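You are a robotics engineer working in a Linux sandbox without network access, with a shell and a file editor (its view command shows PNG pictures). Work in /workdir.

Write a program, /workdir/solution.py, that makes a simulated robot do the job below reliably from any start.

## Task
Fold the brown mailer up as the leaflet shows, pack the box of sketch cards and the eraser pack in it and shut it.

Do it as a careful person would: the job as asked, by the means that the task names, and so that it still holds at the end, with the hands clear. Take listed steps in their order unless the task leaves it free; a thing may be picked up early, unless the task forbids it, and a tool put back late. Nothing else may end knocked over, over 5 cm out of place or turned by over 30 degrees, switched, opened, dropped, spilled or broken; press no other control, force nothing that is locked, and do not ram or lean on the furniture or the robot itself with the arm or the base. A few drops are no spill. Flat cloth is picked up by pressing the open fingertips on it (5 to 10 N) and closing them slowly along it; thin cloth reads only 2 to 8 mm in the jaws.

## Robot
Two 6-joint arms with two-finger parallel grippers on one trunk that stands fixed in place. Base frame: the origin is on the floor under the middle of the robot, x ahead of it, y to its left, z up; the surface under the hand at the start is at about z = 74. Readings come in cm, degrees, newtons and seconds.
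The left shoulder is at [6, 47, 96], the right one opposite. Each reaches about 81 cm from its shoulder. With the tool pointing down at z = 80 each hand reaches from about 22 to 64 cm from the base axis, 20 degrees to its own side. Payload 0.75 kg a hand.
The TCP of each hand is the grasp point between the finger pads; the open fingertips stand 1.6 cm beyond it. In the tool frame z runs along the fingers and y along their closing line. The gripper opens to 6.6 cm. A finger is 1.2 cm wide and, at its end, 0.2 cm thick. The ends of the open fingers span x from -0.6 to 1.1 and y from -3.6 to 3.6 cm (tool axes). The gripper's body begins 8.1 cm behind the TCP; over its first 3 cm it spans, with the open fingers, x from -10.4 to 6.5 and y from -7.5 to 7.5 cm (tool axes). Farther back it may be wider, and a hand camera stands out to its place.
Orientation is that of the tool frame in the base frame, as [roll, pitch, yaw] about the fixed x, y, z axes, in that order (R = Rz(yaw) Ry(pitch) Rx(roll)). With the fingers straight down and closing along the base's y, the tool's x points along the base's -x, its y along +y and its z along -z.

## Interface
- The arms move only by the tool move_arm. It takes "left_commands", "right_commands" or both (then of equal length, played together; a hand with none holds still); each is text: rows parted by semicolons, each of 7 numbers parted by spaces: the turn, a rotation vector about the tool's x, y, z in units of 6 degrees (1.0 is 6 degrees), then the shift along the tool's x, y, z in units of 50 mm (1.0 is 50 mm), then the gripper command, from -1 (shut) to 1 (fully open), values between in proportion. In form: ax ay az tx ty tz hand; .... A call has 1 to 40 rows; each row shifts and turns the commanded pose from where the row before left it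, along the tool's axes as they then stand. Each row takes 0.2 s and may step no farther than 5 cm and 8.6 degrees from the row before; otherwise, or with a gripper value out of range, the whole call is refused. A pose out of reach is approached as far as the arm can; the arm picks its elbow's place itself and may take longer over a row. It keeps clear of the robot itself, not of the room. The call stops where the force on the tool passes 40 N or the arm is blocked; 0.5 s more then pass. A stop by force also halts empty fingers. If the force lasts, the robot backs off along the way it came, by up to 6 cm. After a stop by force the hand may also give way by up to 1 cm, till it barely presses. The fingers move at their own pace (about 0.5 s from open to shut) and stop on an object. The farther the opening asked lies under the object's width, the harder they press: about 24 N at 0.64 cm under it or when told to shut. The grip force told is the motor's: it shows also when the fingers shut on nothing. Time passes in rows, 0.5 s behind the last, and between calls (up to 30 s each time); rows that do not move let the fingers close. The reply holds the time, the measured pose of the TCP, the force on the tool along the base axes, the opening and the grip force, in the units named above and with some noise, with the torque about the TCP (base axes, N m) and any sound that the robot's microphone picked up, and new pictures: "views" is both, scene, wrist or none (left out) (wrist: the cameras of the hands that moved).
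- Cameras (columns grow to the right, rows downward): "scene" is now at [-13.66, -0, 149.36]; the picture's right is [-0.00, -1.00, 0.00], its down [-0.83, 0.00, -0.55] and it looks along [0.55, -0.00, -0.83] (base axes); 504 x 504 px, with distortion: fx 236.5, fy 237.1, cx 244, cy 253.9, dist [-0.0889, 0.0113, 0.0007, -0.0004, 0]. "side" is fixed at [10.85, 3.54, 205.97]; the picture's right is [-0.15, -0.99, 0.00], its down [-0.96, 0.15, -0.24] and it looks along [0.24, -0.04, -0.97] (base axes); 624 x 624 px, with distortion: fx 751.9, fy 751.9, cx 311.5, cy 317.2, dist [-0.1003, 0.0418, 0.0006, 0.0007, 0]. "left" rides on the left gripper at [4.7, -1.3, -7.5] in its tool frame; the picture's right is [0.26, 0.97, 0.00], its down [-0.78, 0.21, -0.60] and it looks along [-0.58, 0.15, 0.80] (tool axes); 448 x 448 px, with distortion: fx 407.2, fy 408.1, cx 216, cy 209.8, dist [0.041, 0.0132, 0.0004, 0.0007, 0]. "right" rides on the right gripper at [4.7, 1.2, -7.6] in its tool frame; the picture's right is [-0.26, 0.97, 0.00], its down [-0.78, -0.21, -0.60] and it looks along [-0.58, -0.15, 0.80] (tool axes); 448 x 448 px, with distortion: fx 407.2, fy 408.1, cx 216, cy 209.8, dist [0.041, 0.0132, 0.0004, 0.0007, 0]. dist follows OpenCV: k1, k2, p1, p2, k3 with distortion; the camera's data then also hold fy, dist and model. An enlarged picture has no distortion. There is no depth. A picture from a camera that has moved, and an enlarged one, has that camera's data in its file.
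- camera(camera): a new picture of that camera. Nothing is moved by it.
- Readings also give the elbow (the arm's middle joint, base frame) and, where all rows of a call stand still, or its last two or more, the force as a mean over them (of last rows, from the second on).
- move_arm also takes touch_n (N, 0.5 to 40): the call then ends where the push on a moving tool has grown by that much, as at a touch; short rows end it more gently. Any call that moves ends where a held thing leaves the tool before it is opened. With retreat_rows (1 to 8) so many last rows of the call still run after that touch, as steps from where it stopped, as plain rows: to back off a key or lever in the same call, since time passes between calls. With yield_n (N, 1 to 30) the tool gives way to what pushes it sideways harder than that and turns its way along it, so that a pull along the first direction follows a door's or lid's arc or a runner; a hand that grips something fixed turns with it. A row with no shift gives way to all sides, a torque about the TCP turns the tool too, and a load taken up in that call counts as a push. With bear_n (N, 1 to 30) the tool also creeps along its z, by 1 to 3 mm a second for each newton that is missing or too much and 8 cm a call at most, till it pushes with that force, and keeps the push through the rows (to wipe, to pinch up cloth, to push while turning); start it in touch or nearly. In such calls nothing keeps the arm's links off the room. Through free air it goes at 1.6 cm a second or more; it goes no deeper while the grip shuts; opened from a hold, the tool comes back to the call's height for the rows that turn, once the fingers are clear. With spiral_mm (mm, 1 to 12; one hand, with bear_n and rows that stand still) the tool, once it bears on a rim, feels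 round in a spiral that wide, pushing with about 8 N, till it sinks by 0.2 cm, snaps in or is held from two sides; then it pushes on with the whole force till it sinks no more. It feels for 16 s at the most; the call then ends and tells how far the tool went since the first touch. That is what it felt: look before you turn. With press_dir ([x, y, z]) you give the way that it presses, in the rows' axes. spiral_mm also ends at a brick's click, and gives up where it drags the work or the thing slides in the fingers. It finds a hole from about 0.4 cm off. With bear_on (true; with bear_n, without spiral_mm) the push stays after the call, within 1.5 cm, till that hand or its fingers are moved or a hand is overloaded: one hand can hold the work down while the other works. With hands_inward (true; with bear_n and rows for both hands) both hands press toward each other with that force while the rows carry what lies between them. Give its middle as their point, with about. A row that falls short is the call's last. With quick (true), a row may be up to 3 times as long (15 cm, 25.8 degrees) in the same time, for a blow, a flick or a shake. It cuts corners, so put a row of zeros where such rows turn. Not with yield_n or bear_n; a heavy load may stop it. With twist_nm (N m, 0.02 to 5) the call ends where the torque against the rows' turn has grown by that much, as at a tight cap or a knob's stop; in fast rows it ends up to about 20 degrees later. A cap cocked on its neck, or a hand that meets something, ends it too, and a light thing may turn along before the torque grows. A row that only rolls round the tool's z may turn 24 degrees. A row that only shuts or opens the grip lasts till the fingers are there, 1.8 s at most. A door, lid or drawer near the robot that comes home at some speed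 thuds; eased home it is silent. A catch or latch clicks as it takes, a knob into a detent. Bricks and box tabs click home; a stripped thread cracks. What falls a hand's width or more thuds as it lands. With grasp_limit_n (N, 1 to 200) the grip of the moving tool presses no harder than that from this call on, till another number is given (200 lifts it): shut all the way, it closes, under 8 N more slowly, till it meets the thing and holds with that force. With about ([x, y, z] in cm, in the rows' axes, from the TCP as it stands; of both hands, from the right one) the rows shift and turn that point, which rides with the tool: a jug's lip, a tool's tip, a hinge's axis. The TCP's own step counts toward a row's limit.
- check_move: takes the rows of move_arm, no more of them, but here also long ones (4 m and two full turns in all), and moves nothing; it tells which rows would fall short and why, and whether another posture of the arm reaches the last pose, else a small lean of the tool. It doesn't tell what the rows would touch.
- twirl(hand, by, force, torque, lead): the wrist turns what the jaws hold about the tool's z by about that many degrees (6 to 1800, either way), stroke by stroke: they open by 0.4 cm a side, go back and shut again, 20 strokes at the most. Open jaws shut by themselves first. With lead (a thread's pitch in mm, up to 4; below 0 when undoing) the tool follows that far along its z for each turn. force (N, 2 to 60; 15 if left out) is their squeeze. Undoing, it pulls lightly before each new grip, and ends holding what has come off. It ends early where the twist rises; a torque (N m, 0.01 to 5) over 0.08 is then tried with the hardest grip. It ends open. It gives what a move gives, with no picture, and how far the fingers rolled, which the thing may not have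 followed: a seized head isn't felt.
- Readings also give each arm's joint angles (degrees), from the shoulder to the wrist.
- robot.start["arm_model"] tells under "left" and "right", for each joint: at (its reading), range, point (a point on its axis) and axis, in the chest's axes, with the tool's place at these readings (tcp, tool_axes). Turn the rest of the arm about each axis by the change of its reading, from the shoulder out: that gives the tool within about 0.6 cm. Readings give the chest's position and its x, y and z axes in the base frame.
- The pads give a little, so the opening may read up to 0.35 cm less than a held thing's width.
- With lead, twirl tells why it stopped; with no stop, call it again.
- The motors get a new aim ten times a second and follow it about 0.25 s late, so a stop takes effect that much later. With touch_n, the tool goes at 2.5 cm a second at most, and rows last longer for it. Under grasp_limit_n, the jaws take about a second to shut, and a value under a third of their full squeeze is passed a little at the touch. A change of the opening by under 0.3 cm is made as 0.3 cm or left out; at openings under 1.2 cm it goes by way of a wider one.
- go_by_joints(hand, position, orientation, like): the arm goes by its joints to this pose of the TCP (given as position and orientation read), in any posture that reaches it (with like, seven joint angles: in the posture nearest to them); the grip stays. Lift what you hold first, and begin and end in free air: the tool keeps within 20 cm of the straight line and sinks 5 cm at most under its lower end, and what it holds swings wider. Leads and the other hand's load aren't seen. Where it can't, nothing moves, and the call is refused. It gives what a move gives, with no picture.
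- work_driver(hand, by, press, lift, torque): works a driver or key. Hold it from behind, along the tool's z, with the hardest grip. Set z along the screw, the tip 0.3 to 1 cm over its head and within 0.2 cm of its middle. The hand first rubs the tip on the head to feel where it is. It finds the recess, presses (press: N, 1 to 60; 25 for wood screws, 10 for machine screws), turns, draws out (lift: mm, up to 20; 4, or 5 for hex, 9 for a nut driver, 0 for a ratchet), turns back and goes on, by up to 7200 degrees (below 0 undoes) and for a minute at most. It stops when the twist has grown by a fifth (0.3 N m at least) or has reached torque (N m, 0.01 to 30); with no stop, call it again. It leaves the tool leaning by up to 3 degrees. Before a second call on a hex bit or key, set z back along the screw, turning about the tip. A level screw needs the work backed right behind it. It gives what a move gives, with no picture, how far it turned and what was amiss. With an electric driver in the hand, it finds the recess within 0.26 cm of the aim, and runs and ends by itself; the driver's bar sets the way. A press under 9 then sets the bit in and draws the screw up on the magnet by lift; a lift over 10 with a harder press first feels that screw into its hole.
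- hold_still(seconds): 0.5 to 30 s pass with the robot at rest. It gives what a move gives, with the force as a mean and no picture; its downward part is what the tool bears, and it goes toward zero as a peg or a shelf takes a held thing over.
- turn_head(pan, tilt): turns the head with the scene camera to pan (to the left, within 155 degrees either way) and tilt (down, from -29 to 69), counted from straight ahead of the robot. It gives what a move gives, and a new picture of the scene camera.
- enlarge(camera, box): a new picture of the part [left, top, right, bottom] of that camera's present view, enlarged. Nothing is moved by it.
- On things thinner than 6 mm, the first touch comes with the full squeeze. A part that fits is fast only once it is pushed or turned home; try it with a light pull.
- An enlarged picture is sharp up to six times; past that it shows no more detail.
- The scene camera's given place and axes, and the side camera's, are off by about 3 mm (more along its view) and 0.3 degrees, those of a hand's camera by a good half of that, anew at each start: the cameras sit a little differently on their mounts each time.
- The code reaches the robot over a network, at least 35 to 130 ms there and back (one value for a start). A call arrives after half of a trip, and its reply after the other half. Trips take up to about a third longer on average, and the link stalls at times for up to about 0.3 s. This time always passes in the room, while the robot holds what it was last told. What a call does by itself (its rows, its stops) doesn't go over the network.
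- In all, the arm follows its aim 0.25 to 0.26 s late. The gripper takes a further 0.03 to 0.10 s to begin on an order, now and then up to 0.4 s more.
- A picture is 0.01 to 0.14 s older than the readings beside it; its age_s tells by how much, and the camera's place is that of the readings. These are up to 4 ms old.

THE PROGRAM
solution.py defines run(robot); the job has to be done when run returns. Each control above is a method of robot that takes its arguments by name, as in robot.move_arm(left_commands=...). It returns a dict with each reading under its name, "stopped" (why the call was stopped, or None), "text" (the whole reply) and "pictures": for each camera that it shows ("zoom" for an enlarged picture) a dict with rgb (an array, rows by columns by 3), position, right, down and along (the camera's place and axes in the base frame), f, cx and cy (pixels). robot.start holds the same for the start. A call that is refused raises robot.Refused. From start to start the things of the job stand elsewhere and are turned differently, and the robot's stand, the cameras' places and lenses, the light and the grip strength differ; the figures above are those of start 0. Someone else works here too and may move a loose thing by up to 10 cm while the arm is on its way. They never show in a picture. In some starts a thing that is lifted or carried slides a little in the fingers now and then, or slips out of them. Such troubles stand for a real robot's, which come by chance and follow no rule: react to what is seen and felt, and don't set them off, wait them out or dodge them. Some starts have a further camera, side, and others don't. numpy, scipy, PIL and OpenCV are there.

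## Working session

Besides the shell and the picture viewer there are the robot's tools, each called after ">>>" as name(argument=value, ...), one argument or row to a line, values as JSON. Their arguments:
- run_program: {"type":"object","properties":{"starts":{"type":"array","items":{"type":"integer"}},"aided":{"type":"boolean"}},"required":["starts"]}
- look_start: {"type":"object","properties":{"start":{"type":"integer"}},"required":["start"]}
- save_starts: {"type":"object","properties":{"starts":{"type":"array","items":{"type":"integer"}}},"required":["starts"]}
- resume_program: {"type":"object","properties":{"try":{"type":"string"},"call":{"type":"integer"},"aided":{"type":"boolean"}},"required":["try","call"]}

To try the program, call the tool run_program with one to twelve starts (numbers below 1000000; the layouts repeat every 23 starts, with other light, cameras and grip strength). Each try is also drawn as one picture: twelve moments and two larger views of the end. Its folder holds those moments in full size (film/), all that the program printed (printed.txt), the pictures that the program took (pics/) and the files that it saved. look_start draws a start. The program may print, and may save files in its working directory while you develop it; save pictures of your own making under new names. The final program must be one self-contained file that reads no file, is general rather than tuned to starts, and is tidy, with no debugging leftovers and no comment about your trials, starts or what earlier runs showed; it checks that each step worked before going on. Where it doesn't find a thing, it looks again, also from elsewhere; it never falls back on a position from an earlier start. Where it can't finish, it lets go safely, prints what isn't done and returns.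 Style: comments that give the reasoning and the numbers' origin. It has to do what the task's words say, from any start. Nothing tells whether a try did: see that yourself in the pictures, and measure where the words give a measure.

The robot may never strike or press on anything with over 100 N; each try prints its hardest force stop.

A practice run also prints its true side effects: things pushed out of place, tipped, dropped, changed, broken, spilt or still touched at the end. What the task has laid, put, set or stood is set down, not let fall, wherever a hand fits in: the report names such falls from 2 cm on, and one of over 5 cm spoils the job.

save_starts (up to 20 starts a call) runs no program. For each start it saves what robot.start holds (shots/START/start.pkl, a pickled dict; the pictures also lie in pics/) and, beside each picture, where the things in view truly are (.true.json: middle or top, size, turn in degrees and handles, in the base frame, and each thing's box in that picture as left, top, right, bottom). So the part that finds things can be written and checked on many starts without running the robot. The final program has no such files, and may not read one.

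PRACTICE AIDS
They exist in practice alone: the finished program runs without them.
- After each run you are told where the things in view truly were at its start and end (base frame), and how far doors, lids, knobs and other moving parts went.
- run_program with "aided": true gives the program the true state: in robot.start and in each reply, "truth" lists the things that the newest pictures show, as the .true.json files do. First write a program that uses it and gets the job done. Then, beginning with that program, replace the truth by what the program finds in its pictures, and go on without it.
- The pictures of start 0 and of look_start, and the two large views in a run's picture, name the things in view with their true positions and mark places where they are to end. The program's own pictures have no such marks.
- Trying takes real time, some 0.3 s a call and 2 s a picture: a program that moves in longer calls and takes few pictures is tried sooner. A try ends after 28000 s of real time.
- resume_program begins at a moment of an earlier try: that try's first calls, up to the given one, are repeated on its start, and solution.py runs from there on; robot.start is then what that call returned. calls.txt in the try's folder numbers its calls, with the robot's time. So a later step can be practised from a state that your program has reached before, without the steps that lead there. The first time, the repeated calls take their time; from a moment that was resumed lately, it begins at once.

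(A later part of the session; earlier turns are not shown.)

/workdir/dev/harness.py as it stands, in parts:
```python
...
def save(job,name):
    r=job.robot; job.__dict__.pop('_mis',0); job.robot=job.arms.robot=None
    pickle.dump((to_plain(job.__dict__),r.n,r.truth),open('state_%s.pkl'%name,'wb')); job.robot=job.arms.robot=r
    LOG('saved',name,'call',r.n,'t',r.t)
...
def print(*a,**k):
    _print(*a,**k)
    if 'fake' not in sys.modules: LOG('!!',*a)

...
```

```bash
cd /workdir; cat src/g_fold.py
```

```text
# ---------------------------------------------------------------------------
# Folding the tray. A crease springs back to about 0.6 of the angle at which it
# was held for 12 s, so whatever is to stay upright is first bent far beyond.
# Poses are worked out for the left side and mirrored for the right.
# ---------------------------------------------------------------------------

SET_TIME = 14           # seconds for which a crease is held
END = {"front": -1, "back": 1}      # the sign of u at each of these walls


def blend(x, table):
    """Interpolate the rows of a table by its first column."""
    table = np.array(table, float)
    return [np.interp(x, table[:, 0], column) for column in table[:, 1:].T]


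def steps(a, b, size=10):
    """Angles from a to b, so close that the straight lines between them keep within 1 mm of a crease's arc."""
    return list(np.linspace(a, b, int(np.ceil(abs(b - a) / size)) + 1))


def edgewise(end, swivel):
    """A hand that pinches a flat panel from its left edge; the wrist swivels toward the given end."""
    return turn(Z, -end * swivel) @ np.array([[end, 0, 0], [0, 0, -1], [0, end, 0]])


class Fold(Sight):
    """The steps that make a tray of the blank. Each ends by noting the angles that it expects."""

    def locked(self, side):
        return side in self.latched and self.angles["outer", side] > 80

    def drag(self, goal):
        """Move the mailer to the pose goal, with a hand pressed on each side of it.

        It is first slid and then turned between the hands: about a fingertip that stands still it hardly turns.
        """
        def spot(s):
            if self.locked(s):
                return pose([-2.5, s * 9.0, RIM_TOP], aim(s, 24, -5, 90))
            if self.angles["outer", s] > 12:
                return pose([-1.7, s * 4.5, CARD], aim(s, 22, -8, 90))
            return pose([4 if self.angles["back"] < 10 else 0, s * 13, CARD], aim(s, 18, 0, 0))     # under its middle

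        def at(s, M):
            """Over the flat blank the hands need not turn with it."""
            return M @ spot(s) if self.angles["front"] > 30 else pose((M @ spot(s))[:3, 3], spot(s)[:3, :3])

        middle, press = (spot(LEFT) + spot(RIGHT))[:3, 3] / 2, -7 * Z
        slid = shifted(self.M, apply(goal, middle) - apply(self.M, middle))
        above = {s: self.along(s, 0, 3 * self.locked(s), 8) for s in SIDES}
        self.come({s: [shifted(at(s, self.M), f * above[s]) for f in (1, 1 / 8)] for s in SIDES}, 0)
        self.arms.move({s: [at(s, self.M)] * 2 for s in SIDES}, push={s: [0 * Z, press] for s in SIDES}, speed=0.5)
        for A, B in ((self.M, slid), (slid, between(slid, goal, 1.2))):     # the fingertips slip by a fifth of a turn
            way = {s: (at(s, B) - at(s, A))[:3, 3] for s in SIDES}
            # The table's friction, some 3 N, would hold the soft arms back by a centimetre.
            self.arms.move({s: [at(s, between(A, B, f)) for f in shares(4)] for s in SIDES}, speed=0.8,
                           push={s: press + 3 * way[s] / max(1, norm(way[s])) for s in SIDES})
        slack = {s: shifted(self.arms[s].goal, -self.arms[s].lag * [1, 1, 0]) for s in SIDES}
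        self.leave({s: [T, T, shifted(T, above[s] / 8), shifted(T, above[s])] for s, T in slack.items()},
                   push={s: [press, 0 * Z] for s in SIDES})
        self.M = goal

    def pry_ear(self, side, name):
        """Raise a flat ear by the friction of a fingertip on its cut edge.

        Nothing gets under board that lies flat. Bent by 44 degrees, the ear's end stays about 1.4 cm up.
        """
        opening, force, top, outward = 4.2, 3.5, 44, self.along(side, 0, 1, 0)

        def at(angle, beyond=0.0):
            tip = apply(about([0, EAR_V, CARD / 2], turn(X, angle)), [END[name] * 8.0, 14.42 + beyond, 0.0])
            return finger(self.place(side, *tip, aim(side, 10 - 0.57 * angle, 0, 0)), opening, outward)

        self.hold(-side, self.place(-side, END[name] * 8.3, 6, CARD, aim(-side, 25, 0, -90)), 3.0)
        self.come({side: [shifted(at(0, 0.6), 8 * Z), shifted(at(0, 0.6), Z)]}, opening)
        self.arms.move({side: [at(0, 0.6), at(0, 0.6), at(0), at(0)]}, speed=0.3,
                       push={side: [0 * Z, -2 * Z, -2 * Z, -force * outward]})
        angles = steps(0, top, 4)
        self.arms.move({side: [at(a) for a in angles]}, speed=0.25,
                       push={side: [self.along(side, 0, -force * cos(a), -force * sin(a)) for a in angles]})
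        self.arms.move({side: [at(top), at(top, 1.0)]}, push={side: 0 * Z}, speed=0.5)
        self.leave({side: [shifted(at(top, 1.5), 6 * Z)]})
        self.unhold(-side)

    def raise_wall(self, side, name):
        """Get a finger under the ear that is pried up, pinch it, and swing the front or back wall up by it."""
        end, ear, first, peak = END[name], (name + " ear", LEFT), max(0, self.angles[name]), 135
        grasp = [3.7, 1.6]              # the fingertips' distance from the wall's crease and from the ear's

        def bend(wall):
            """The ear's angle that keeps the hand above the table."""
            return np.interp(wall, (30, 60, 90, 150), (29, 17, 2, -28))

        @noted(self, lambda wall: {name: wall, (ear[0], side): bend(wall)})
        def at(wall):
            F = panel_frames({name: wall, ear: bend(wall)})[ear]
            tip = [end * (HALF_U + grasp[0]), EAR_V + grasp[1], CARD / 2]
            return self.M @ mirrored(side, F @ pose(tip, edgewise(end, 36)))

        @noted(self, lambda wall, angle, *more: {name: max(wall, first), (ear[0], side): angle})
        def scoop(wall, angle, u, depth, opening, under=0.0):
            """The lower finger under the ear. It rises on its way in: pushed along the table, it would jam."""
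            tip = folded(ear, {name: max(wall, first), ear: angle}, end * u, EAR_V + depth, -CARD / 2 - under)
            tip[2] = max(tip[2], np.interp(depth, (4.6, 6.3), (0.6, 0.4)))
            return finger(pose(apply(self.M, tip * [1, side, 1]), at(taken)[:3, :3]), opening, -Z)

        def load(wall):
            """What the wall's crease resists with."""
            return 2.5 * self.along(side, -end * sin(wall), 0, cos(wall))

        taken = max(30, first)
        # The other hand holds the floor down, leaning away from the wall's swing, near the end of its reach.
        v, R = (0, aim(-side, 0, -30, 0)) if name == "back" else (1, aim(-side, 0, -17, 180))
        self.hold(-side, self.place(-side, -1, v + side * self.lane / 4, CARD, R), OPEN)
        start = scoop(0, 0, 8.4, 6.3, 3.5, 0.5)
        self.come({side: [shifted(start, 8 * Z), shifted(start, 0.8 * Z)]}, 3.5)
        self.arms.move({side: [start, scoop(0, 0, 8.4, 4.6, 3.5, 0.5), scoop(0, 20, 8.5, 4.3, 3.5, 0.3),
                               scoop(0, 36, 8.7, 4.0, 3.5, 0.1), scoop(0, 38, 9.6, 1.6, 3.5, 0.1),
                               scoop(4, 36, 9.6, 1.6, 2.2), scoop(16, 33, 9.6, 1.6, 1.5),
                               scoop(30, 30, 9.6, 1.6, 1.3), at(taken)]},
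                       grip={side: [3.5] * 5 + [2.2, 1.5, 1.3, 0]},
                       push={side: [0 * Z] * 5 + [load(0), load(taken)]}, speed=0.4, rest=2)
        self.expect_card(side)
        for a, b in ((taken, max(taken, 55)), (max(taken, 55), 90)):
            self.arms.move({side: [at(w) for w in steps(a, b)]}, push={side: [load(w) for w in steps(a, b)]}, speed=0.6)
            # The ear slips in the fingers while it lines up with them.
            u, v, w = apply(inv(self.M), self.arms[side].now[:3, 3]) * [end, side, 1] - [HALF_U, EAR_V, CARD / 2]
            grasp[:] = u * cos(b) + w * sin(b), v / cos(bend(b))
        self.expect_card(side)
        self.arms.move({side: at(90)}, push={side: -3 * Z})     # from here on this hand keeps the floor down itself
        self.unhold(-side)
        self.arms.move({side: [at(w) for w in steps(90, peak)]}, speed=0.6)
        self.robot.hold_still(seconds=5)
        self.arms.move({side: [at(w) for w in steps(peak, 75)]}, speed=0.6)
        self.arms.move({side: [at(75)] * 2}, push={side: 0 * Z}, grip={side: [0, 3.5]}, rest=1)
        self.leave({side: [at(75) @ pose(-8 * Z)]})
        self.angles[name], self.angles[ear[0], side] = 72, 0

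    def set_wall(self, name, goal):
        """Slide the mailer to goal by a raised wall's ears, then bend the wall so far over that it stays upright."""
        end, ear, first, peak = END[name], (name + " ear", LEFT), self.angles[name], 161
        bent, least = {s: self.angles[ear[0], s] for s in SIDES}, np.interp(first, (60, 90), (15, -10))

        def bend(side, wall):
            """The ears turn back as the wall goes down, which keeps the wrists above the table."""
            return np.interp(wall, (min(first, 95), 120, 160), (np.clip(bent[side], least, 15), -26, -44))

        @noted(self, lambda side, wall: {name: wall, **{(ear[0], s): bend(s, wall) for s in SIDES}})
        def at(side, wall):
            F = panel_frames({name: wall, ear: bend(side, wall)})[ear]
            return self.M @ mirrored(side, F @ pose([end * (HALF_U + 3.7), EAR_V + 1.3, CARD / 2], edgewise(end, 33)))

        def swing(a, b):
            self.arms.move({s: [at(s, w) for w in steps(a, b)] for s in SIDES}, speed=0.6,
                           push={s: [-np.interp(w, (85, 110, 150), (0, 3, 6)) * Z for w in steps(a, b)] for s in SIDES})

        self.come({s: [shifted(at(s, first) @ pose(-7 * Z), 5 * Z), at(s, first) @ pose(-6 * Z)] for s in SIDES}, 3.8)
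        self.arms.move({s: at(s, first) for s in SIDES}, speed=1.2)
        self.pinch(*SIDES)
        start, ways = self.M, []
        for f in shares(4):
            self.M = between(start, goal, f)
            ways.append({s: at(s, first) for s in SIDES})
        self.arms.move({s: [way[s] for way in ways] for s in SIDES}, speed=0.7)
        swing(first, peak)
        self.robot.hold_still(seconds=SET_TIME)
        swing(peak, 92)
        self.arms.move({}, grip={s: 3.5 for s in SIDES}, push={s: 0 * Z for s in SIDES}, rest=2)
        self.leave({s: [at(s, 92) @ pose(-7 * Z)] for s in SIDES})
        self.angles.update({name: 91, **{(ear[0], s): -15 for s in SIDES}})

    def hold_floor(self, side):
        """Hold the tray down from inside, leaning out of the other hand's way."""
        self.hold(side, self.place(side, -1.7, 3.2, CARD, aim(side, 22, -8, 90)))

    def fold_ear(self, side, name):
        """Sweep an ear round with one finger and pinch it flat against its wall; it springs back to a right angle."""
        end, ear, wall = END[name], (name + " ear", LEFT), self.angles[name]

        def gap(bend):
            """The other finger passes the wall's end with 1.5 cm to spare, then keeps just outside the wall."""
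            return np.interp(bend, (45, 75, 100, 120, 150), (4.4, 5.4, 5.2, 3.6, 2.3))

        @noted(self, lambda bend: {(ear[0], side): max(bend, 0)})
        def at(bend):
            height, radius, lean = blend(bend, ((60, 1.5, 4.0, 45), (140, 2.9, 2.8, 59 if name == "back" else 45)))
            tip = folded(ear, {name: wall, ear: bend}, end * (HALF_U + height), EAR_V + radius, -CARD)
            tip[2] = max(tip[2], 1.3)
            # At first the hand leans away from the robot's plate, and in the end as the wall does.
            back = np.interp(bend, (0, 60, 120), (12 if name == "front" else 0, 0, end * (90 - wall)))
            R = turn(Y, back) @ aim(LEFT, lean, 0, -90)
            return self.M @ mirrored(side, finger(pose(tip, R), gap(bend), -end * X))

        def sweep(a, b):
            bends = steps(a, b, 15)
            self.arms.move({side: [at(b) for b in bends]}, grip={side: [gap(b) for b in bends]}, speed=0.8)

        first = min(self.angles[ear[0], side], 60) - 25
        wide = shifted(at(first), self.along(side, 0.3 + 1.6 * end, 0, 0))      # well behind the ear's far end
        self.come({side: [shifted(wide @ pose(-6 * Z), 5 * Z), wide @ pose(-5 * Z)]}, gap(0))
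        self.arms.move({side: wide}, speed=1)
        self.expect_at(side, within=1.2)
        sweep(first, 90)
        self.expect_at(side, within=1.8)
        sweep(90, 150)
        self.expect_at(side, within=1.5)
        self.arms.move({}, grip={side: 0}, rest=3)
        sweep(150, 75)
        self.leave({side: [at(75) @ pose(-9 * Z)]})
        self.angles[ear[0], side] = 92

    def lift_side(self, side):
        """Bend a side wall up, so that it stays well clear of the table.

        The other hand tilts the blank by its front wall, to let a finger in under the edge.
        """
        other, opening, top = -side, 3.5, 85

        @noted(self, lambda angle, *more: {("outer", side): angle})
        def at(angle, beyond=0.0):
            radius, lean = blend(angle, ((0, 9.9, 42), (40, 8.8, 40), (85, 8.5, 25)))
            tip = [-3.2, HALF_V + (radius + beyond) * cos(angle), max(0.4, radius * sin(angle))]
            return finger(self.place(side, *tip, aim(side, lean, 0, 0)), opening, -Z)

        wall = self.place(other, -HALF_U - 2.7 * cos(self.angles["front"]), 2.5, 2.8, aim(other, 10, 0, 90))
        tilted = shifted(about(wall[:3, 3], turn(self.along(side, side, 0, 0), 3)) @ wall, 1.5 * Z)
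        self.come({other: [shifted(wall, 8 * Z), shifted(wall, 3.5 * Z)],
                   side: [shifted(at(0, 2.6), 8 * Z), shifted(at(0, 2.6), 2 * Z)]}, opening)
        self.arms.move({other: wall, side: at(0, 2.6)}, speed=1)
        self.pinch(other)
        self.arms.move({other: tilted}, speed=0.4)
        self.arms.move({side: at(0)}, speed=0.5)
        self.arms.move({side: [at(10), at(20)], other: wall}, push={other: [0 * Z, -6 * Z]}, speed=0.5)
        self.arms.move({side: [at(a) for a in steps(20, top)]}, speed=0.8)
        self.arms.move({side: [at(a) for a in steps(top, 30)] + [at(30) @ pose(-5 * Z)]}, speed=1.5)
        self.arms.move({}, grip={other: opening}, push={other: 0 * Z}, rest=1)
        self.leave({s: [shifted(self.arms[s].goal, 8 * Z)] for s in SIDES})
        self.angles["outer", side] = 37

    def roll_side(self, side):
        """Stand a side wall up, roll its inner half over the ears and latch it.

        The upper finger leads the inner wall round; from half way the lower one holds the outer wall upright.
        A waypoint holds the wall's angle, the inner wall's roll, where along it the upper finger is,
        the hand's lean and twist, and the opening.
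        """
        def creases(wall, roll, side=LEFT):
            rim = np.interp(roll, (0, 20, 113, 180), (0, 11, 99, 95))       # the rim's crease gives first
            return {("outer", side): wall, ("rim", side): rim, ("inner", side): roll - rim}

        def touch(wall, roll, u=0.0):
            """Half way the finger leads nearer to the crease, so that the lower one passes 2 cm outside the rim."""
            radius = np.interp(roll, (20, 35, 87, 113), (4.1, 3.5, 3.5, 4.1))
            return folded(("inner", LEFT), creases(wall, roll), u, 15.3 + radius, -CARD)

        @noted(self, lambda wall, roll, *more: creases(wall, roll, side))
        def at(wall, roll, u, lean, twist, opening):
            T = pose(touch(wall, roll, u), aim(LEFT, lean, 0, twist - 180))
            return self.M @ mirrored(side, finger(T, opening, Z - Y))

        def upright(roll):
            _, v, w = touch(90, roll)
            lean = np.clip(np.degrees(np.arctan2(w - 3.2, 9.5 - v)), 0, 30)
            twist = np.interp(lean, (15, 30), (0, 24))
            span = np.interp(roll, (61, 87, 100), (12, 10.2, 9.5)) - v      # to where the lower finger is to be
            return 90, roll, -2.4, lean, twist, min(OPEN, span / cos(lean) / cos(twist))

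        first, inward = min(self.angles["outer", side], 60) - 12, 0 * Z
        bent = self.angles["rim", side] + self.angles["inner", side]
        if bent < 20:           # the fingers begin side by side, to keep the hand's body off the table
            rising = (first, 0, -2.4, 50, 85, 1.3), (first + 20, 15, -2.4, 48, 75, 1.3), (90, 20, -2.4, 36, 40, OPEN)
        elif bent < 65:         # a wall that is bent already is met farther in, and gives by some 25 degrees more
            rising = (first, bent, -2.4, 30, 48, OPEN), (90, bent + 25, -2.4, 30, 24, OPEN)
        else:                   # sprung back from a full roll, it is so limp that the lower finger has to stand it up
            rising, inward = ((first + 5, 114, 0.2, 40, 50, OPEN), upright(102)), self.along(side, 0, -3, 0)
        way = [(a, *blend(a, rising)) for a in steps(rising[0][0], 90)]
        rolling = [upright(max(roll, way[-1][1])) for roll in steps(35, 165, 13)]
        start = at(*way[0])
        self.latched.discard(side)
        self.hold_floor(-side)
        self.come({side: [shifted(start, self.along(side, 0, 5, 8)), shifted(start, self.along(side, 0, 4, 0))]},
                  way[0][-1])
        for part in (way, rolling[:5], rolling[5:8], rolling[8:]):
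            # The lower finger has to rub down the outer wall, against about 7 N.
            self.arms.move({side: [at(*p) for p in part]}, grip={side: [p[-1] for p in part]}, speed=0.6,
                           push={side: [inward - np.interp(p[1], (90, 135), (0, 7)) * Z for p in part]})
            self.expect_at(side, within=3)
        self.latch_side(side)
        self.unhold(-side)
        self.angles.update({("outer", side): 89.5, ("rim", side): 84, ("inner", side): 95})

    def latch_side(self, side):
        """Pinch the wall that the fingers have rolled in till its tabs click into the floor, and let go."""
        def rocked(lean):
            return self.place(side, -2.4, 8.97, 1.3, aim(side, lean, 0, 180))

        self.arms.move({side: rocked(-3)}, grip={side: 2.0}, push={side: 0 * Z}, speed=0.4)
        # The tabs drag on the floor on their way to the slots: rocking the pinch with a light lift gets them on.
        for _ in range(3):
            self.arms.move({}, grip={side: 0}, rest=1)
            self.arms.move({side: rocked(5)}, push={side: 2 * Z}, speed=0.25, rest=2)
            if self.arms[side].width < 1.2:         # two walls with an ear between them
                self.latched.add(side)
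                break
            self.arms.move({side: rocked(-3)}, grip={side: self.arms[side].width + 0.3}, push={side: 0 * Z}, speed=0.4)
        self.arms.move({side: rocked(-6)}, push={side: -6 * Z}, speed=0.25, rest=2)
        self.arms.move({side: rocked(0)}, grip={side: 1.6}, push={side: 0 * Z}, rest=2)
        self.arms.move({}, grip={side: 3}, rest=1)
        self.leave({side: [rocked(0) @ pose(-10 * Z)]})
```

```bash
cd /workdir; cat src/c_arm.py; cat src/j_job.py | sed -n 1,140p
```

```text
# ---------------------------------------------------------------------------
# The arms
# ---------------------------------------------------------------------------

TIP = pose([0.25, 0.0, 1.55])   # the middle of the fingertips, in the tool frame
OPEN = 6.6
DOWN = np.diag([-1.0, 1.0, -1.0])
# Measured on the arms: friction leaves each joint so many degrees behind its aim,
# the arm's weight puts it off by so many more, and it gives one radian to so many N m.
JOINT_LAG = np.array([0.28, 0.66, 0.45, 0.13, 0.12, 0.35])
JOINT_SAG = np.array([0.0, -0.6, 0.1, 0.0, -0.3, 0.0])
JOINT_STIFFNESS = np.array([65, 230, 220, 20, 95, 8])


def aim(side, out=0.0, back=0.0, spin=0.0):
    """A hand's orientation, mirrored for the right hand.

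    From fingers down and closing along v, the hand spins about the vertical
    (at -90 the fingers close along u and the hand camera looks inward). Then
    the wrist leans back (to +u) and out (to the hand's own side).
    """
    return turn(X, -side * out) @ turn(Y, back) @ turn(Z, side * spin) @ DOWN


def mirrored(side, T):
    """The pose for either hand that matches the left hand's pose T."""
    return np.diag([1, side, 1, 1]) @ T @ np.diag([1, side, 1, 1])


def shifted(T, by):
    return pose(by) @ T


class Hand:
    """One arm. Its poses are those of the fingertips' middle, where they truly are."""

    def __init__(self, side, start):
        self.side, self.name = side, NAME[side]
        model = start["arm_model"][self.name]
        chest = pose(start["chest position"], np.array(start["chest axes"]).T)
        # The model lists seven joints, of which one has no axis.
        self.real = [k for k, axis in enumerate(model["axis"]) if norm(axis) > 0.5]
        self.at = np.array(model["at"])[self.real]
        self.limits = np.array(model["range"])[self.real]
        self.points = apply(chest, model["point"])[self.real]
        self.axes = np.array([unit(model["axis"][k]) for k in self.real]) @ chest[:3, :3].T
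        tool = Rotation.from_matrix(np.array(model["tool_axes"]).T).as_matrix()
        self.home = chest @ pose(model["tcp"], tool) @ TIP
        self.offsets = np.zeros(6)      # true joint angles minus their readings
        self.mount = np.eye(4)          # the hand camera's true pose in the frame of its given one
        self.opening = start[self.name + "_opening"]
        self.sag = JOINT_SAG.copy()
        self.barred = []                # poses at which the arm could get no farther
        self.read(start)
        self.adopt(self.forward(self.q_read + self.sag))

    def forward(self, q, jacobian=False):
        T, axes, points = np.eye(4), [], []
        for axis, point, angle in zip(self.axes, self.points, q - self.at):
            axes.append(T[:3, :3] @ axis)
            points.append(apply(T, point))
            T = T @ about(point, turn(axis, angle))
        T = T @ self.home
        if not jacobian:
            return T
        return T, np.vstack([np.cross(axes, T[:3, 3] - np.array(points)).T, np.array(axes).T])

    def inverse(self, goal, q, free=np.ones(6, bool)):
        """The joint angles near q that reach goal, or come closest, with the free joints (damped Newton steps)."""
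        # A radian counts as the hand's length; with a joint short, the fingertips' place goes first.
        weight = np.repeat([1, 20 if free.all() else 3], 3)
        for _ in range(60):
            T, J = self.forward(q, True)
            miss = weight * np.r_[goal[:3, 3] - T[:3, 3], np.radians(turn_vector(goal[:3, :3] @ T[:3, :3].T))]
            if norm(miss) < 1e-3:
                break
            J = J * weight[:, None] * free
            step = np.linalg.solve(J.T @ J + (0.02 + norm(miss)) * np.eye(6), J.T @ miss)
            q = q + np.degrees(step) * min(1.0, 0.3 / np.abs(step).max())
        return q

    def posture(self, goal):
        """The joint angles for goal that lie within the joints' ranges, with the wrist bent down."""
        q = self.q_goal + self.offsets
        for f in shares(4):
            q = self.inverse(between(self.goal, goal, f), q)
        if q[4] < 0:
            q = q * [1, 1, 1, 1, -1, 1] + [0, 0, 0, 180, 0, 180]
        return self.inverse(goal, (q + 180) % 360 - 180)

    def swing(self, goal):
        """Waypoints to goal, on a straight line, that turn the hand the way round that its joints allow."""
        start, first, last = self.goal, self.q_goal + self.offsets, self.posture(goal)
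        count = int(np.abs(last - first).max() / 25) + 1
        return [pose(between(start, goal, f)[:3, 3], self.forward(first + (last - first) * f)[:3, :3])
                for f in shares(count)]

    def read(self, reply):
        R = Rotation.from_euler("xyz", reply[self.name + "_orientation"], degrees=True).as_matrix()
        self.reading = pose(reply[self.name + "_position"], R) @ TIP
        # The pose is given more finely than the joint angles.
        self.q_read = self.inverse(self.reading, np.array(reply[self.name + "_joint angles"])[self.real])
        self.width = reply[self.name + "_opening"]
        self.force = np.array(reply[self.name + "_force"])

    def adopt(self, sent):
        """Go on from the present pose; sent is the pose that the robot takes for commanded."""
        self.sent, self.q_goal = sent, self.q_read
        self.way, self.push = np.zeros(6), np.zeros(3)

    @property
    def now(self):
        return self.forward(self.q_read + self.offsets)

    @property
    def goal(self):
        return self.forward(self.q_goal + self.offsets)

    @property
    def lag(self):
        """From where the fingertips are to where they are meant to be."""
        return self.goal[:3, 3] - self.now[:3, 3]

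    def command(self, goal, opening, push):
        """The pose to ask for, so that the fingertips get to goal and push with a force there.

        Each joint is aimed ahead by its friction, its sag and its share of the push.
        """
        q = self.inverse(goal, self.q_goal + self.offsets) - self.offsets
        kept = np.clip(q, self.limits[:, 0] + 3, self.limits[:, 1] - 3)
        if 0 < np.abs(q - kept).max() < 12:         # a little less turn is better than a row that falls short
            q = self.inverse(goal, kept + self.offsets, kept == q) - self.offsets
        self.way = np.clip(self.way + (q - self.q_goal) / 0.1, -1, 1)       # the way each joint last turned
        torques = push @ self.forward(q + self.offsets, True)[1][:3] / 100
        self.q_goal, self.opening, self.push = q, opening, push
        return self.forward(q + self.sag + JOINT_LAG * self.way + np.degrees(torques / JOINT_STIFFNESS))


def row(A, B, opening):
    """The row of move_arm that takes the fingertips from A to B."""
    step = TIP @ inv(A) @ B @ inv(TIP)
    return [*turn_vector(step[:3, :3]) / 6, *step[:3, 3] / 5, np.clip(2 * opening / OPEN - 1, -1, 1)]


def split(starts, aims):
    """Add aims (for each hand a pose and an opening) in between, as a row may span 5 cm and 8.6 degrees."""
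    parted = []
    for ends in aims:
        rows = [row(A, *end) for A, end in zip(starts, ends)]
        parts = 1 + int(max(max(norm(r[:3]) / 1.4, norm(r[3:6]) / 0.97) for r in rows))
        parted += [[(between(A, B, f), opening) for A, (B, opening) in zip(starts, ends)] for f in shares(parts)]
        starts = [B for B, _ in ends]
    return parted


def finger(T, opening, way):
    """The hand's pose that puts one finger, the one on the side of the direction way, at T."""
    return T @ pose([0, -np.sign(T[:3, 1] @ way) * opening / 2, 0])


class Arms:
    """Both arms, moved together."""

    def __init__(self, robot):
        self.robot = robot
        self.hands = {s: Hand(s, robot.start) for s in SIDES}
        self.carrying = None            # the side of a hand that carries a thing
        self.cramped = False            # whether a row has fallen short, at a joint's end or the robot's body
        self.adrift = set(SIDES)        # the sides whose commanded poses are not known exactly

    def __getitem__(self, side):
        return self.hands[side]

    def move(self, paths, grip=None, push=None, speed=3.5, rest=0, free=False, **options):
        """Move the hands through their waypoints together, by up to speed cm a row.

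        paths gives each moving side a pose or a list of them. grip gives sides the
        opening, and push the force that they are to exert, as one value or one for
        each waypoint; both last till they are changed. After a move that ends free,
        what is left of the miss is taken for sag.
        """
        def listed(value):
            return value if isinstance(value, list) else [value]

        grip, push = grip or {}, push or {}
        sides = [s for s in SIDES if s in paths or s in grip or s in push]
        tracks = {s: [[self[s].goal] + listed(paths.get(s, [])), [self[s].push] + listed(push.get(s, [])),
                      [self[s].opening] + listed(grip.get(s, []))] for s in sides}
        rows = {s: [] for s in sides}
        for k in range(max(2, *(len(p) for s in sides for p in tracks[s])) - 1):
            ends = {s: [p[min(i, len(p) - 1)] for p in tracks[s] for i in (k, k + 1)] for s in sides}
            # A row takes at most 6 N more push, 2.5 cm of the jaws' way (their own pace) and 6.5 degrees of turn.
            count = max(max(norm(B[:3, 3] - A[:3, 3]) / speed, norm(G - F) / 6, abs(b - a) / 2.5,
                            norm(turn_vector(A[:3, :3].T @ B[:3, :3])) / min(6.5, 8 * speed))
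                        for A, B, F, G, a, b in ends.values())
            count = max(1, int(np.ceil(count - 1e-6)))
            for s, (A, B, F, G, a, b) in ends.items():
                rows[s] += [(between(A, B, f), a + (b - a) * f, F + (G - F) * f) for f in shares(count)]
        reply = self.play({s: r + r[-1:] * (rest + free) for s, r in rows.items()}, options)
        for s in sides if free else ():
            self[s].sag = self[s].sag + 0.4 * np.clip(self[s].q_goal - self[s].q_read, -0.6, 0.6)
        return reply

    def play(self, stages, options):
        """Send stages (pose, opening, push) as rows, 40 to a call."""
        sides = list(stages)
        aims = [[(self[s].command(*stage[k]), stage[k][1]) for k, s in enumerate(sides)]
                for stage in zip(*stages.values())]
        for _ in range(60):
            aims = split([self[s].sent for s in sides], aims)
            batch, commands = aims[:40], {}
            for k, s in enumerate(sides):
                starts = [self[s].sent] + [r[k][0] for r in batch]
                commands[NAME[s] + "_commands"] = "; ".join(
                    " ".join("%.5f" % n for n in row(A, *r[k])) for A, r in zip(starts, batch))
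            try:
                reply = self.robot.move_arm(**commands, **options)
            except self.robot.Refused as refusal:
                for s in sides:
                    self[s].adopt(self[s].sent)
                raise Trouble("a move was refused: %s" % refusal)
            for hand in self.hands.values():
                hand.read(reply)
            why = reply["stopped"] or ""
            # Card that springs off a finger ends the call as a lost load does; the rows go on from there.
            sprung = re.match(r"stopped in row (\d+).*left the tool", why)
            for k, s in enumerate(sides):
                self[s].sent = self[s].reading if why else batch[-1][k][0]
            short = [text for key, text in reply.items() if key.startswith(("left hand", "right hand"))]
            self.adrift.update(SIDES if why or short else ())
            self.cramped |= bool(short)
            if short or why and (self.carrying or not sprung):
                for s in sides:
                    self[s].adopt(self[s].reading)
                    self[s].barred += [self[s].now] if short else []
                raise Trouble("a move was cut short: %s" % (why or short[0]))
            for s in set(SIDES) - set(sides) if sprung else ():
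                self.renew_hold(s)
            aims = aims[int(sprung.group(1)) - 1 if sprung else 40:]
            if not aims:
                return reply
        raise Trouble("a move was stopped again and again")

    def renew_hold(self, side):
        """A stop may also take the push off a hand that stands still; a firm one shows above the joints' friction."""
        hand, push = self[side], self[side].push
        if norm(push) > 10 and -hand.force @ unit(push) < 0.5 * norm(push):
            hand.sent = hand.reading
            self.play({side: [(hand.goal, hand.opening, f * push) for f in shares(3)]}, {})

    def settle(self, *sides):
        """At the start and after a stop, the commanded poses lie up to 1 cm from where they are noted.

        A move by the joints, however short, puts that right: it ends with the pose that is read as the commanded one.
        """
        for s in sorted(self.adrift.intersection(sides)):
            hand, like = self[s], np.zeros(7)
            T, like[hand.real] = hand.forward(hand.q_read + hand.sag) @ inv(TIP), hand.q_read
            angles = Rotation.from_matrix(T[:3, :3]).as_euler("xyz", degrees=True)
            try:
                hand.read(self.robot.go_by_joints(hand=hand.name, position=T[:3, 3].tolist(),
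                                                  orientation=angles.tolist(), like=like.tolist()))
            except self.robot.Refused:
                hand.adopt(T @ TIP)         # the next best guess: the command lies above the reading by the sag
            else:
                hand.adopt(hand.reading)
                self.adrift.discard(s)


# ---------------------------------------------------------------------------
# The job, in the leaflet's order
# ---------------------------------------------------------------------------

WORK_X = 39.5           # here the hands clear both the robot's plate and the easel
SHUTTING_PLACE = flat_pose(47.5, -1.5, TABLE, 0)        # leaves the wrists room between the box and the robot


class Job(Lid):
    """Chooses each step by the shape that the mailer is seen in."""

    def until(self, done, step, creases=(), tries=7):
        """Repeat a step till a new look shows it done; creases are those that it may have moved."""
        for _ in range(tries):
            if done():
                return
            try:
                step()
            except Trouble as trouble:
                print("Looking again, as %s." % trouble)
                self.withdraw()
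            self.look(creases)
        if not done():
            raise Trouble("a step did not work in %d tries" % tries)

    def station(self, x):
        """The mailer square to the robot, at the distance x."""
        return flat_pose(x, self.lane, TABLE, 0)

    def bring(self, goal):
        """Get the mailer square to the robot, where both hands have room; tells whether it had to be moved."""
        def there():
            """After an arm has run out of room, the first check allows only about what a drag leaves."""
            shift, slew = (0.8, 2.5) if self.arms.cramped else (1.6, 4.5)
            self.arms.cramped = False
            return norm(self.M[:3, 3] - goal[:3, 3]) < shift and abs(yaw_of(self.M)) < slew

        before = self.M
        self.until(there, lambda: self.drag(goal), tries=4)
        return self.M is not before

    def clear_away(self, item):
        def waits():
            self.find(item)
            A, B = item.pose, self.waiting_place(item)
            return norm(A[:2, 3] - B[:2, 3]) < 3 and not item.on_edge

        self.until(waits, lambda: self.set_aside(item))

    def stand_wall(self, name, x, then):
        """Raise a wall at the station x and set it at the station then; both hands can take it from 55 degrees on."""
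        def step():
            self.bring(self.station(x if self.angles[name] < 50 or abs(self.M[0, 3] - then) > 2 else then))
            if self.angles[name] >= 55:
                return self.set_wall(name, self.station(then))
            if self.angles[name] < 6:
                self.pry_ear(RIGHT, name)
            self.raise_wall(RIGHT, name)

        self.until(lambda: self.angles[name] > 85, step, [name] + [(name + " ear", s) for s in SIDES])

    def fold_ears(self, side):
        def open_ears():
            return [name for name in END if self.angles[name + " ear", side] < 78]

        def step():
            self.bring(self.station(WORK_X))
            self.hold_floor(-side)
            for name in open_ears():
                self.follow()           # an ear's long lever may turn the tray about the finger that holds it
                self.fold_ear(side, name)
            self.unhold(-side)

        self.until(lambda: not open_ears(), step, [(name + " ear", side) for name in END])

    def lock_side(self, side):
        """From 27 degrees on, a side wall's edge is high enough for the hand that rolls it."""
        def step():
            self.bring(self.station(WORK_X))
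            (self.lift_side if self.angles["outer", side] < 27 else self.roll_side)(side)

        self.until(lambda: self.locked(side) and self.angles["rim", side] + self.angles["inner", side] > 165,
                   step, [("outer", side), ("inner", side)])

    def pack_item(self, item):
        def packed():
            self.find(item)
            u, v, _ = apply(inv(self.M) @ item.pose, CORNERS * item.size).T
            # It has to lie flat, and clear of where the wings and the flap come down.
            return not item.on_edge and np.abs(v).max() < 8.0 and -4.8 < u.min() and u.max() < 6.4

        def step():
            if self.bring(self.station(WORK_X)):
                self.find(item)         # it may have gone along
            self.pack(item)

        self.until(packed, step)

    def shut(self):
        def wings_held():
            return self.angles["lid"] > 18 and min(self.angles["wing", s] for s in SIDES) > 65

        def flap_inside():
            u, _, w = folded("tuck", self.angles, 27.3, 0)      # its tip
            return u > -HALF_U - 0.6 and w < 4.8

        def step():
            if flap_inside():
                self.press_again(RIGHT)
            elif wings_held():
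                self.bring(SHUTTING_PLACE)
                # Beyond 62 degrees the flap can no longer swing in over the front wall.
                (self.raise_lid if self.angles["lid"] > 62 else self.tuck_in)(RIGHT)
            elif self.angles["tuck"] < 35:
                self.bring(self.station(WORK_X))
                self.bend_flap(RIGHT)
            else:
                if norm(self.M[:3, 3] - SHUTTING_PLACE[:3, 3]) > 2:
                    self.bring(self.station(WORK_X))
                self.wings_in(SHUTTING_PLACE)

        self.until(lambda: self.angles["lid"] > 87 and flap_inside(), step,
                   ["lid", "tuck"] + [("wing", s) for s in SIDES], tries=9)

    def prepare(self):
        self.calibrate()
        self.survey()
        # The work stays on the robot's middle line, or right of it where the easel stands near.
        self.lane = float(np.clip(self.easel_y - 34, -5.5, 0))
        self.first_x = float(np.clip(self.M[0, 3] + 1, 32.5, 34))       # the flat lid must stop short of the leaflet

    def stages(self):
        """The things are first taken out of the way: they lie where the hands have to work."""
        items = make_items()
        return ([("finding the mailer", self.prepare)]
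                + [("setting %s aside" % item.name, partial(self.clear_away, item)) for item in items]
                + [("standing the back wall up", lambda: self.stand_wall("back", self.first_x, 35.5)),
                   ("standing the front wall up", lambda: self.stand_wall("front", WORK_X, WORK_X))]
                + [("folding the %s ears in" % NAME[s], partial(self.fold_ears, s)) for s in SIDES]
                + [("rolling the %s wall in" % NAME[s], partial(self.lock_side, s)) for s in SIDES]
```

```bash
cd /workdir; python3 - <<'E'
from PIL import Image
fs=['runs/093_start17/pics/%s_zoom.png'%n for n in ['201','210','229','237','239','250']]
ims=[Image.open(f).convert('RGB').resize((520,520)) for f in fs]
m=Image.new('RGB',(1560,1040))
for i,im in enumerate(ims): m.paste(im,((i%3)*520,(i//3)*520))
m.save('pics/m.png')
E
```

```text
(no output)
```

View /workdir/pics/m.png

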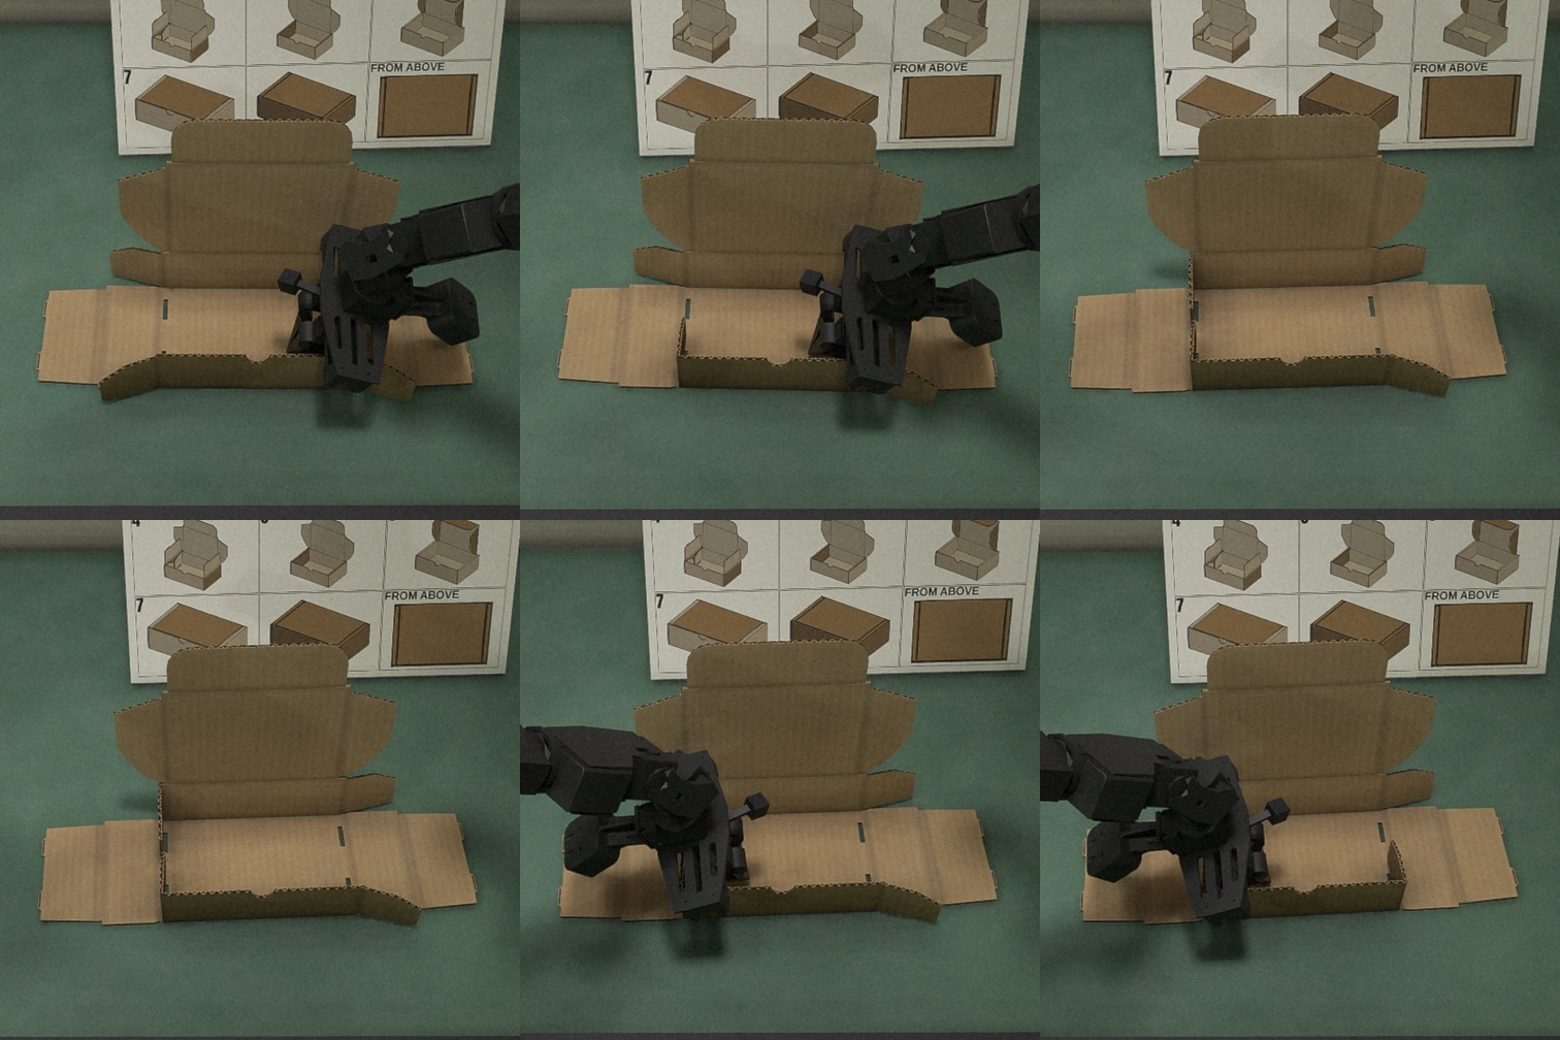

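```bash
cd /workdir; cp solution.py /tmp/final_v1.py; md5sum solution.py; cat src/e_setup.py | sed -n 1,130p; cat > solution.py <<'E'
def run(robot):
    print(robot.start["text"])
    r = robot.hold_still(seconds=1)
    print(r["right_force"], r["right_position"])
E
```

```text
433f1aa2ee049abf4319133762ee8ef0  solution.py
# ---------------------------------------------------------------------------
# Getting about, and calibrating on the flat blank
# ---------------------------------------------------------------------------

HEAD = 0                # stands for the scene camera, as a side does for a hand's camera
ENOUGH_EDGE = 80        # points on the blank's edge that make a view worth using: some 28 cm of it


class Setup:
    """What is known of the robot and the mailer, and the motions that all steps share."""

    def __init__(self, robot):
        self.robot = robot
        self.arms = Arms(robot)
        self.M = None                   # the mailer's pose
        self.angles = {name: 0.0 for name in PANELS if name != "floor"}     # its creases' angles
        self.latched = set()            # the sides whose walls were felt to be home
        self.head_fix = np.eye(4)       # the scene camera's true pose in the frame of its given one
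        self.palettes = {}              # by camera

    def place(self, side, u, v, w, R):
        """A hand pose in the mailer's frame; v counts toward the given side."""
        return self.M @ pose([u, side * v, w], R)

    def along(self, side, u, v, w):
        """A vector in the mailer's frame; v counts toward the given side."""
        return self.M[:3, :3] @ [u, side * v, w]

    def parked(self, side):
        """Here a hand hides nothing of the work from the scene camera."""
        return pose([32, side * 27, 104], aim(side, 10, 0, -60))

    def park(self, *sides):
        self.arms.move({s: self.arms[s].swing(self.parked(s)) for s in sides or SIDES})

    def leave(self, ways, **options):
        """Go by some waypoints to the parking places, without turning the hands further."""
        self.arms.move({s: way + [pose(self.parked(s)[:3, 3], way[-1][:3, :3])] for s, way in ways.items()}, **options)

    def come(self, ways, opening):
        """Turn each hand at its parking place, then go through its waypoints, which lie in free air."""
        self.arms.settle(*ways)
        turns = {s: self.arms[s].swing(pose(self.parked(s)[:3, 3], ways[s][0][:3, :3])) for s in ways}
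        count = max(map(len, turns.values()))
        self.arms.move({s: turns[s] + turns[s][-1:] * (count - len(turns[s])) + ways[s] for s in ways},
                       grip={s: opening for s in ways}, free=True)
        self.expect_at(*ways)
        self.expect_unmoved()

    def expect_at(self, *sides, within=1.0):
        """In free air a hand ends within 4 mm of its goal; one that is much farther off has met something."""
        for s in sides:
            if norm(self.arms[s].lag) > within:
                raise Trouble("the %s hand did not get where it was meant to" % NAME[s])

    def pinch(self, *sides):
        """Shut the fingers on a panel."""
        self.arms.move({}, grip={s: 0 for s in sides}, rest=2)
        self.expect_card(*sides)

    def expect_card(self, *sides):
        """The board reads a little thinner than it is, or thicker while it lies askew; empty fingers read 0."""
        if not all(0.1 < self.arms[s].width < 1.0 for s in sides):
            raise Trouble("a hand has no hold of the board")

    def hold(self, side, T, opening=0.0, force=14):
        """Hold the mailer down with the fingertips at T; the friction of 14 N outweighs what folding takes."""
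        self.come({side: [shifted(T, 9 * Z), shifted(T, 1.2 * Z)]}, opening)
        self.arms.move({side: [T, T]}, push={side: [0 * Z, -force * Z]}, speed=0.6)
        self.expect_at(side)

    def hold_rim(self, side, u, v):
        """Hold the box down on a side wall; the fingers come in from outside, past the wing."""
        T = self.place(side, u, v, RIM_TOP, aim(side, 20, -3, 90))
        self.come({side: [shifted(T, self.along(side, 0, 4, 6)), shifted(T, self.along(side, 0, 1, 1))]}, 0)
        self.arms.move({side: [shifted(T, 0.6 * Z), T, T]}, push={side: [0 * Z, 0 * Z, -15 * Z]}, speed=0.5)
        self.expect_at(side)

    def unhold(self, side):
        T = self.arms[side].goal
        self.leave({side: [T, shifted(T, 1.2 * Z), shifted(T, 8 * Z - 3 * T[:3, 2])]}, push={side: 0 * Z})

    def withdraw(self):
        """After a mishap: stop pushing, let go, back out and park; a hand that holds the mailer down goes last."""
        if self.arms.carrying:
            with contextlib.suppress(Trouble):
                self.lower_load()
        for s in sorted(SIDES, key=lambda s: norm(self.arms[s].push)):
            hand = self.arms[s]
            if norm(hand.now[:3, 3] - self.parked(s)[:3, 3]) < 3:
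                continue
            T, loose = hand.now, min(OPEN, hand.width + 1)
            out = T @ pose(-6 * Z)
            up = shifted(out, max(0, TABLE + 20 - out[2, 3]) * Z)       # over the open lid
            for way, grip in (([T, T], [hand.opening, loose]), (out, loose), (up, loose)):
                with contextlib.suppress(Trouble):
                    self.arms.move({s: way}, grip={s: grip}, push={s: 0 * Z}, speed=1.2, grasp_limit_n=200)
            with contextlib.suppress(Trouble):
                self.leave({s: [hand.goal]})
        self.park()
        self.arms.settle(*SIDES)

    def lower_load(self):
        """Lower a carried thing till it rests on something, unless it has left the fingers."""
        hand, self.arms.carrying = self.arms[self.arms.carrying], None
        while hand.width > 3 and hand.lag[2] > -0.5 and hand.goal[2, 3] > TABLE + 0.7:
            self.arms.move({hand.side: shifted(hand.goal, -0.6 * Z)}, rest=1)

    def zoom(self, points, margin):
        """An enlarged scene picture of some points, with a margin in cm round them."""
        px = self.head.project(np.reshape(points, (-1, 3)))
        low, high = px.min(0), px.max(0)
        half = (high - low).max() / 2 + margin * self.head.f[0] / 92        # the work is some 92 cm from the camera
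        half = np.clip(half, self.head.size / 12, self.head.size / 2)       # more than six times shows no more
        x, y = np.clip((low + high) / 2, half, self.head.size - half)
        box = [int(round(n)) for n in (x - half, y - half, x + half, y + half)]
        view = View(self.robot.enlarge(camera="scene", box=box)["pictures"]["zoom"])
        view.pose = view.given @ self.head_fix
        return view

    def overview(self):
        """A picture of all the table that the hands can reach."""
        return self.zoom([47, 0, TABLE], 56)

    def hand_view(self, side, reply=None):
        """The picture of a hand's camera from a reply, or a new one, with the camera's true pose."""
        hand = self.arms[side]
        reply = reply or self.robot.camera(camera=hand.name)
        view = View(reply["pictures"][hand.name])
        view.q, view.on_hand = hand.q_read, inv(hand.reading) @ view.given
```

>>> resume_program(
  try="093_start17",
  call=177,
  aided=true,
)

```text
start 17: the program ran to its end; ended at 504 s after 1 calls; force stops 0; side effects: mailer is still touched; mailer left back ear is still touched; picture: runs/094_start17/film.png
truly, at the start (base frame, cm): brown mailer middle [35.6, 6.8, 74.1], turned -124.0 degrees; box of sketch cards middle [53.8, -23.6, 74.9], turned -82.0 degrees; brown mailer inside top [35.9, 6.6, 74.3], turned -124.0 degrees; eraser pack middle [61.5, 15.2, 74.9], turned 134.0 degrees; pencil ledge middle [26.5, 63.0, 75.1], turned -90.0 degrees; easel base middle [40.5, 65.0, 75.0], turned -90.0 degrees; cross rail middle [32.5, 89.5, 76.2], turned -90.0 degrees; easel side middle [47.5, 85.5, 82.1], turned -90.0 degrees; cross rail middle [37.5, 89.5, 76.2], turned -90.0 degrees; slotted rack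 middle [42.5, 89.5, 74.9], turned -90.0 degrees; brown mailer right back ear middle [36.1, -7.5, 74.1], turned to 0.0 degrees (shut 90.0, open 0.0); brown mailer right inner wall middle [25.6, -8.0, 74.1], turned to 0.0 degrees (shut 90.0, open 0.0); easel side middle [47.5, 93.5, 82.1], turned -90.0 degrees; brown mailer right wall top middle [27.2, -5.6, 74.1], turned to 0.0 degrees (shut 90.0, open 0.0); brown mailer right outer wall middle [28.9, -3.1, 74.1], turned to -0.0 degrees (shut 90.0, open 0.0); brown mailer right lid wing middle [44.1, -11.2, 74.1], turned to 0.0 degrees (shut 90.0, open 0.0)
truly, at the end (base frame, cm): brown mailer middle [40.1, -5.3, 74.1], turned -92.0 degrees; box of sketch cards middle [50.7, -43.4, 74.9], turned -25.0 degrees; brown mailer inside top [40.5, -5.3, 74.3], turned -92.0 degrees; eraser pack middle [27.5, 28.2, 74.9], turned 80.0 degrees; brown mailer left back ear middle [45.0, 1.6, 76.9], turned to 140.2 degrees (shut 90.0, open 0.0); brown mailer front wall middle [34.1, -5.1, 76.8], turned to 88.1 degrees (shut 90.0, open 0.0); brown mailer left lid wing middle [48.4, 4.7, 85.2], turned to 1.0 degrees (shut 90.0, open 0.0); brown mailer left outer wall middle [40.4, 6.7, 74.2], turned to 0.0 degrees (shut 90.0, open 0.0); brown mailer right outer wall middle [39.8, -17.2, 74.2], turned to 0.3 degrees (shut 90.0, open 0.0); brown mailer right front ear middle [33.1, -16.5, 76.6], turned to -16.6 degrees (shut 90.0, open 0.0); brown mailer back wall middle [46.5, -5.4, 76.8], turned to 79.2 degrees (shut 90.0, open 0.0); brown mailer left front ear middle [36.9, 3.7, 76.8], turned to 92.3 degrees (shut 90.0, open 0.0); brown mailer left wall top middle [40.5, 9.7, 74.2], turned to 0.1 degrees (shut 90.0, open 0.0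); brown mailer right wall top middle [39.7, -20.2, 74.2], turned to 0.5 degrees (shut 90.0, open 0.0); brown mailer lid middle [48.1, -5.5, 85.0], turned to -0.3 degrees (shut 90.0, open 0.0); brown mailer right back ear middle [46.8, -16.9, 76.5], turned to -14.8 degrees (shut 90.0, open 0.0)
truly, parts that move: brown mailer right back ear turns from 90 (shut) to 0 (open) degrees: 0 at the start, -48 to 41.4 on the way, -14.8 at the end; brown mailer right inner wall turns from 90 (shut) to 0 (open) degrees: 0 at the start, 0 to 0.1 on the way, 0.1 at the end; brown mailer right wall top turns from 90 (shut) to 0 (open) degrees: 0 at the start, 0 to 0.5 on the way, 0.5 at the end; brown mailer right outer wall turns from 90 (shut) to 0 (open) degrees: -0 at the start, -0 to 1.4 on the way, 0.3 at the end; brown mailer right lid wing turns from 90 (shut) to 0 (open) degrees: 0 at the start, 0 to 0 on the way, 0 at the end; brown mailer left front ear turns from 90 (shut) to 0 (open) degrees: -0 at the start, -46.1 to 172 on the way, 92.3 at the end; brown mailer left wall top turns from 90 (shut) to 0 (open) degrees: 0 at the start, 0 to 0.1 on the way, 0.1 at the end; brown mailer left inner wall turns from 90 (shut) to 0 (open) degrees: 0 at the start, 0 to 0 on the way, -0 at the end
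t: 502.7
left_position: [47.36, 3.61, 78.85]
left_orientation: [177.6, 61.4, 86.9]
left_force: [-4.6, 3.9, 1.9]
left_torque: [0.04, -0.02, 0.03]
left_opening: 2.26
left_finger_force: 0.5
left_joint angles: [31.9, 52.8, 0.0, 81.7, 88.4, 48.5, -127.0]
left_elbow: [29.29, 32.5, 109.42]
right_position: [37.77, -9.45, 75.97]
right_orientation: [172.3, -22.5, 87.7]
right_force: [-3.6, -5.7, 25.2]
right_torque: [0.0, 0.04, 0.03]
right_opening: 0.0
right_finger_force: 24.3
right_joint angles: [46.3, 35.2, 0.0, 104.3, 26.0, 20.1, 117.1]
right_elbow: [21.31, -31.01, 117.1]
left joints allow a turn about the tool's z of: [40.0, -300.0]
chest position: [-0.02, -0.01, 96.01]
chest axes: [[1.0, 0.0, 0.0004], [0.0, 1.0, 0.0], [-0.0004, 0.0, 1.0]]
head pan, tilt: [0.0, 54.1]
[-2.8, -5.6, 25.4] [37.78, -9.45, 75.97]
```

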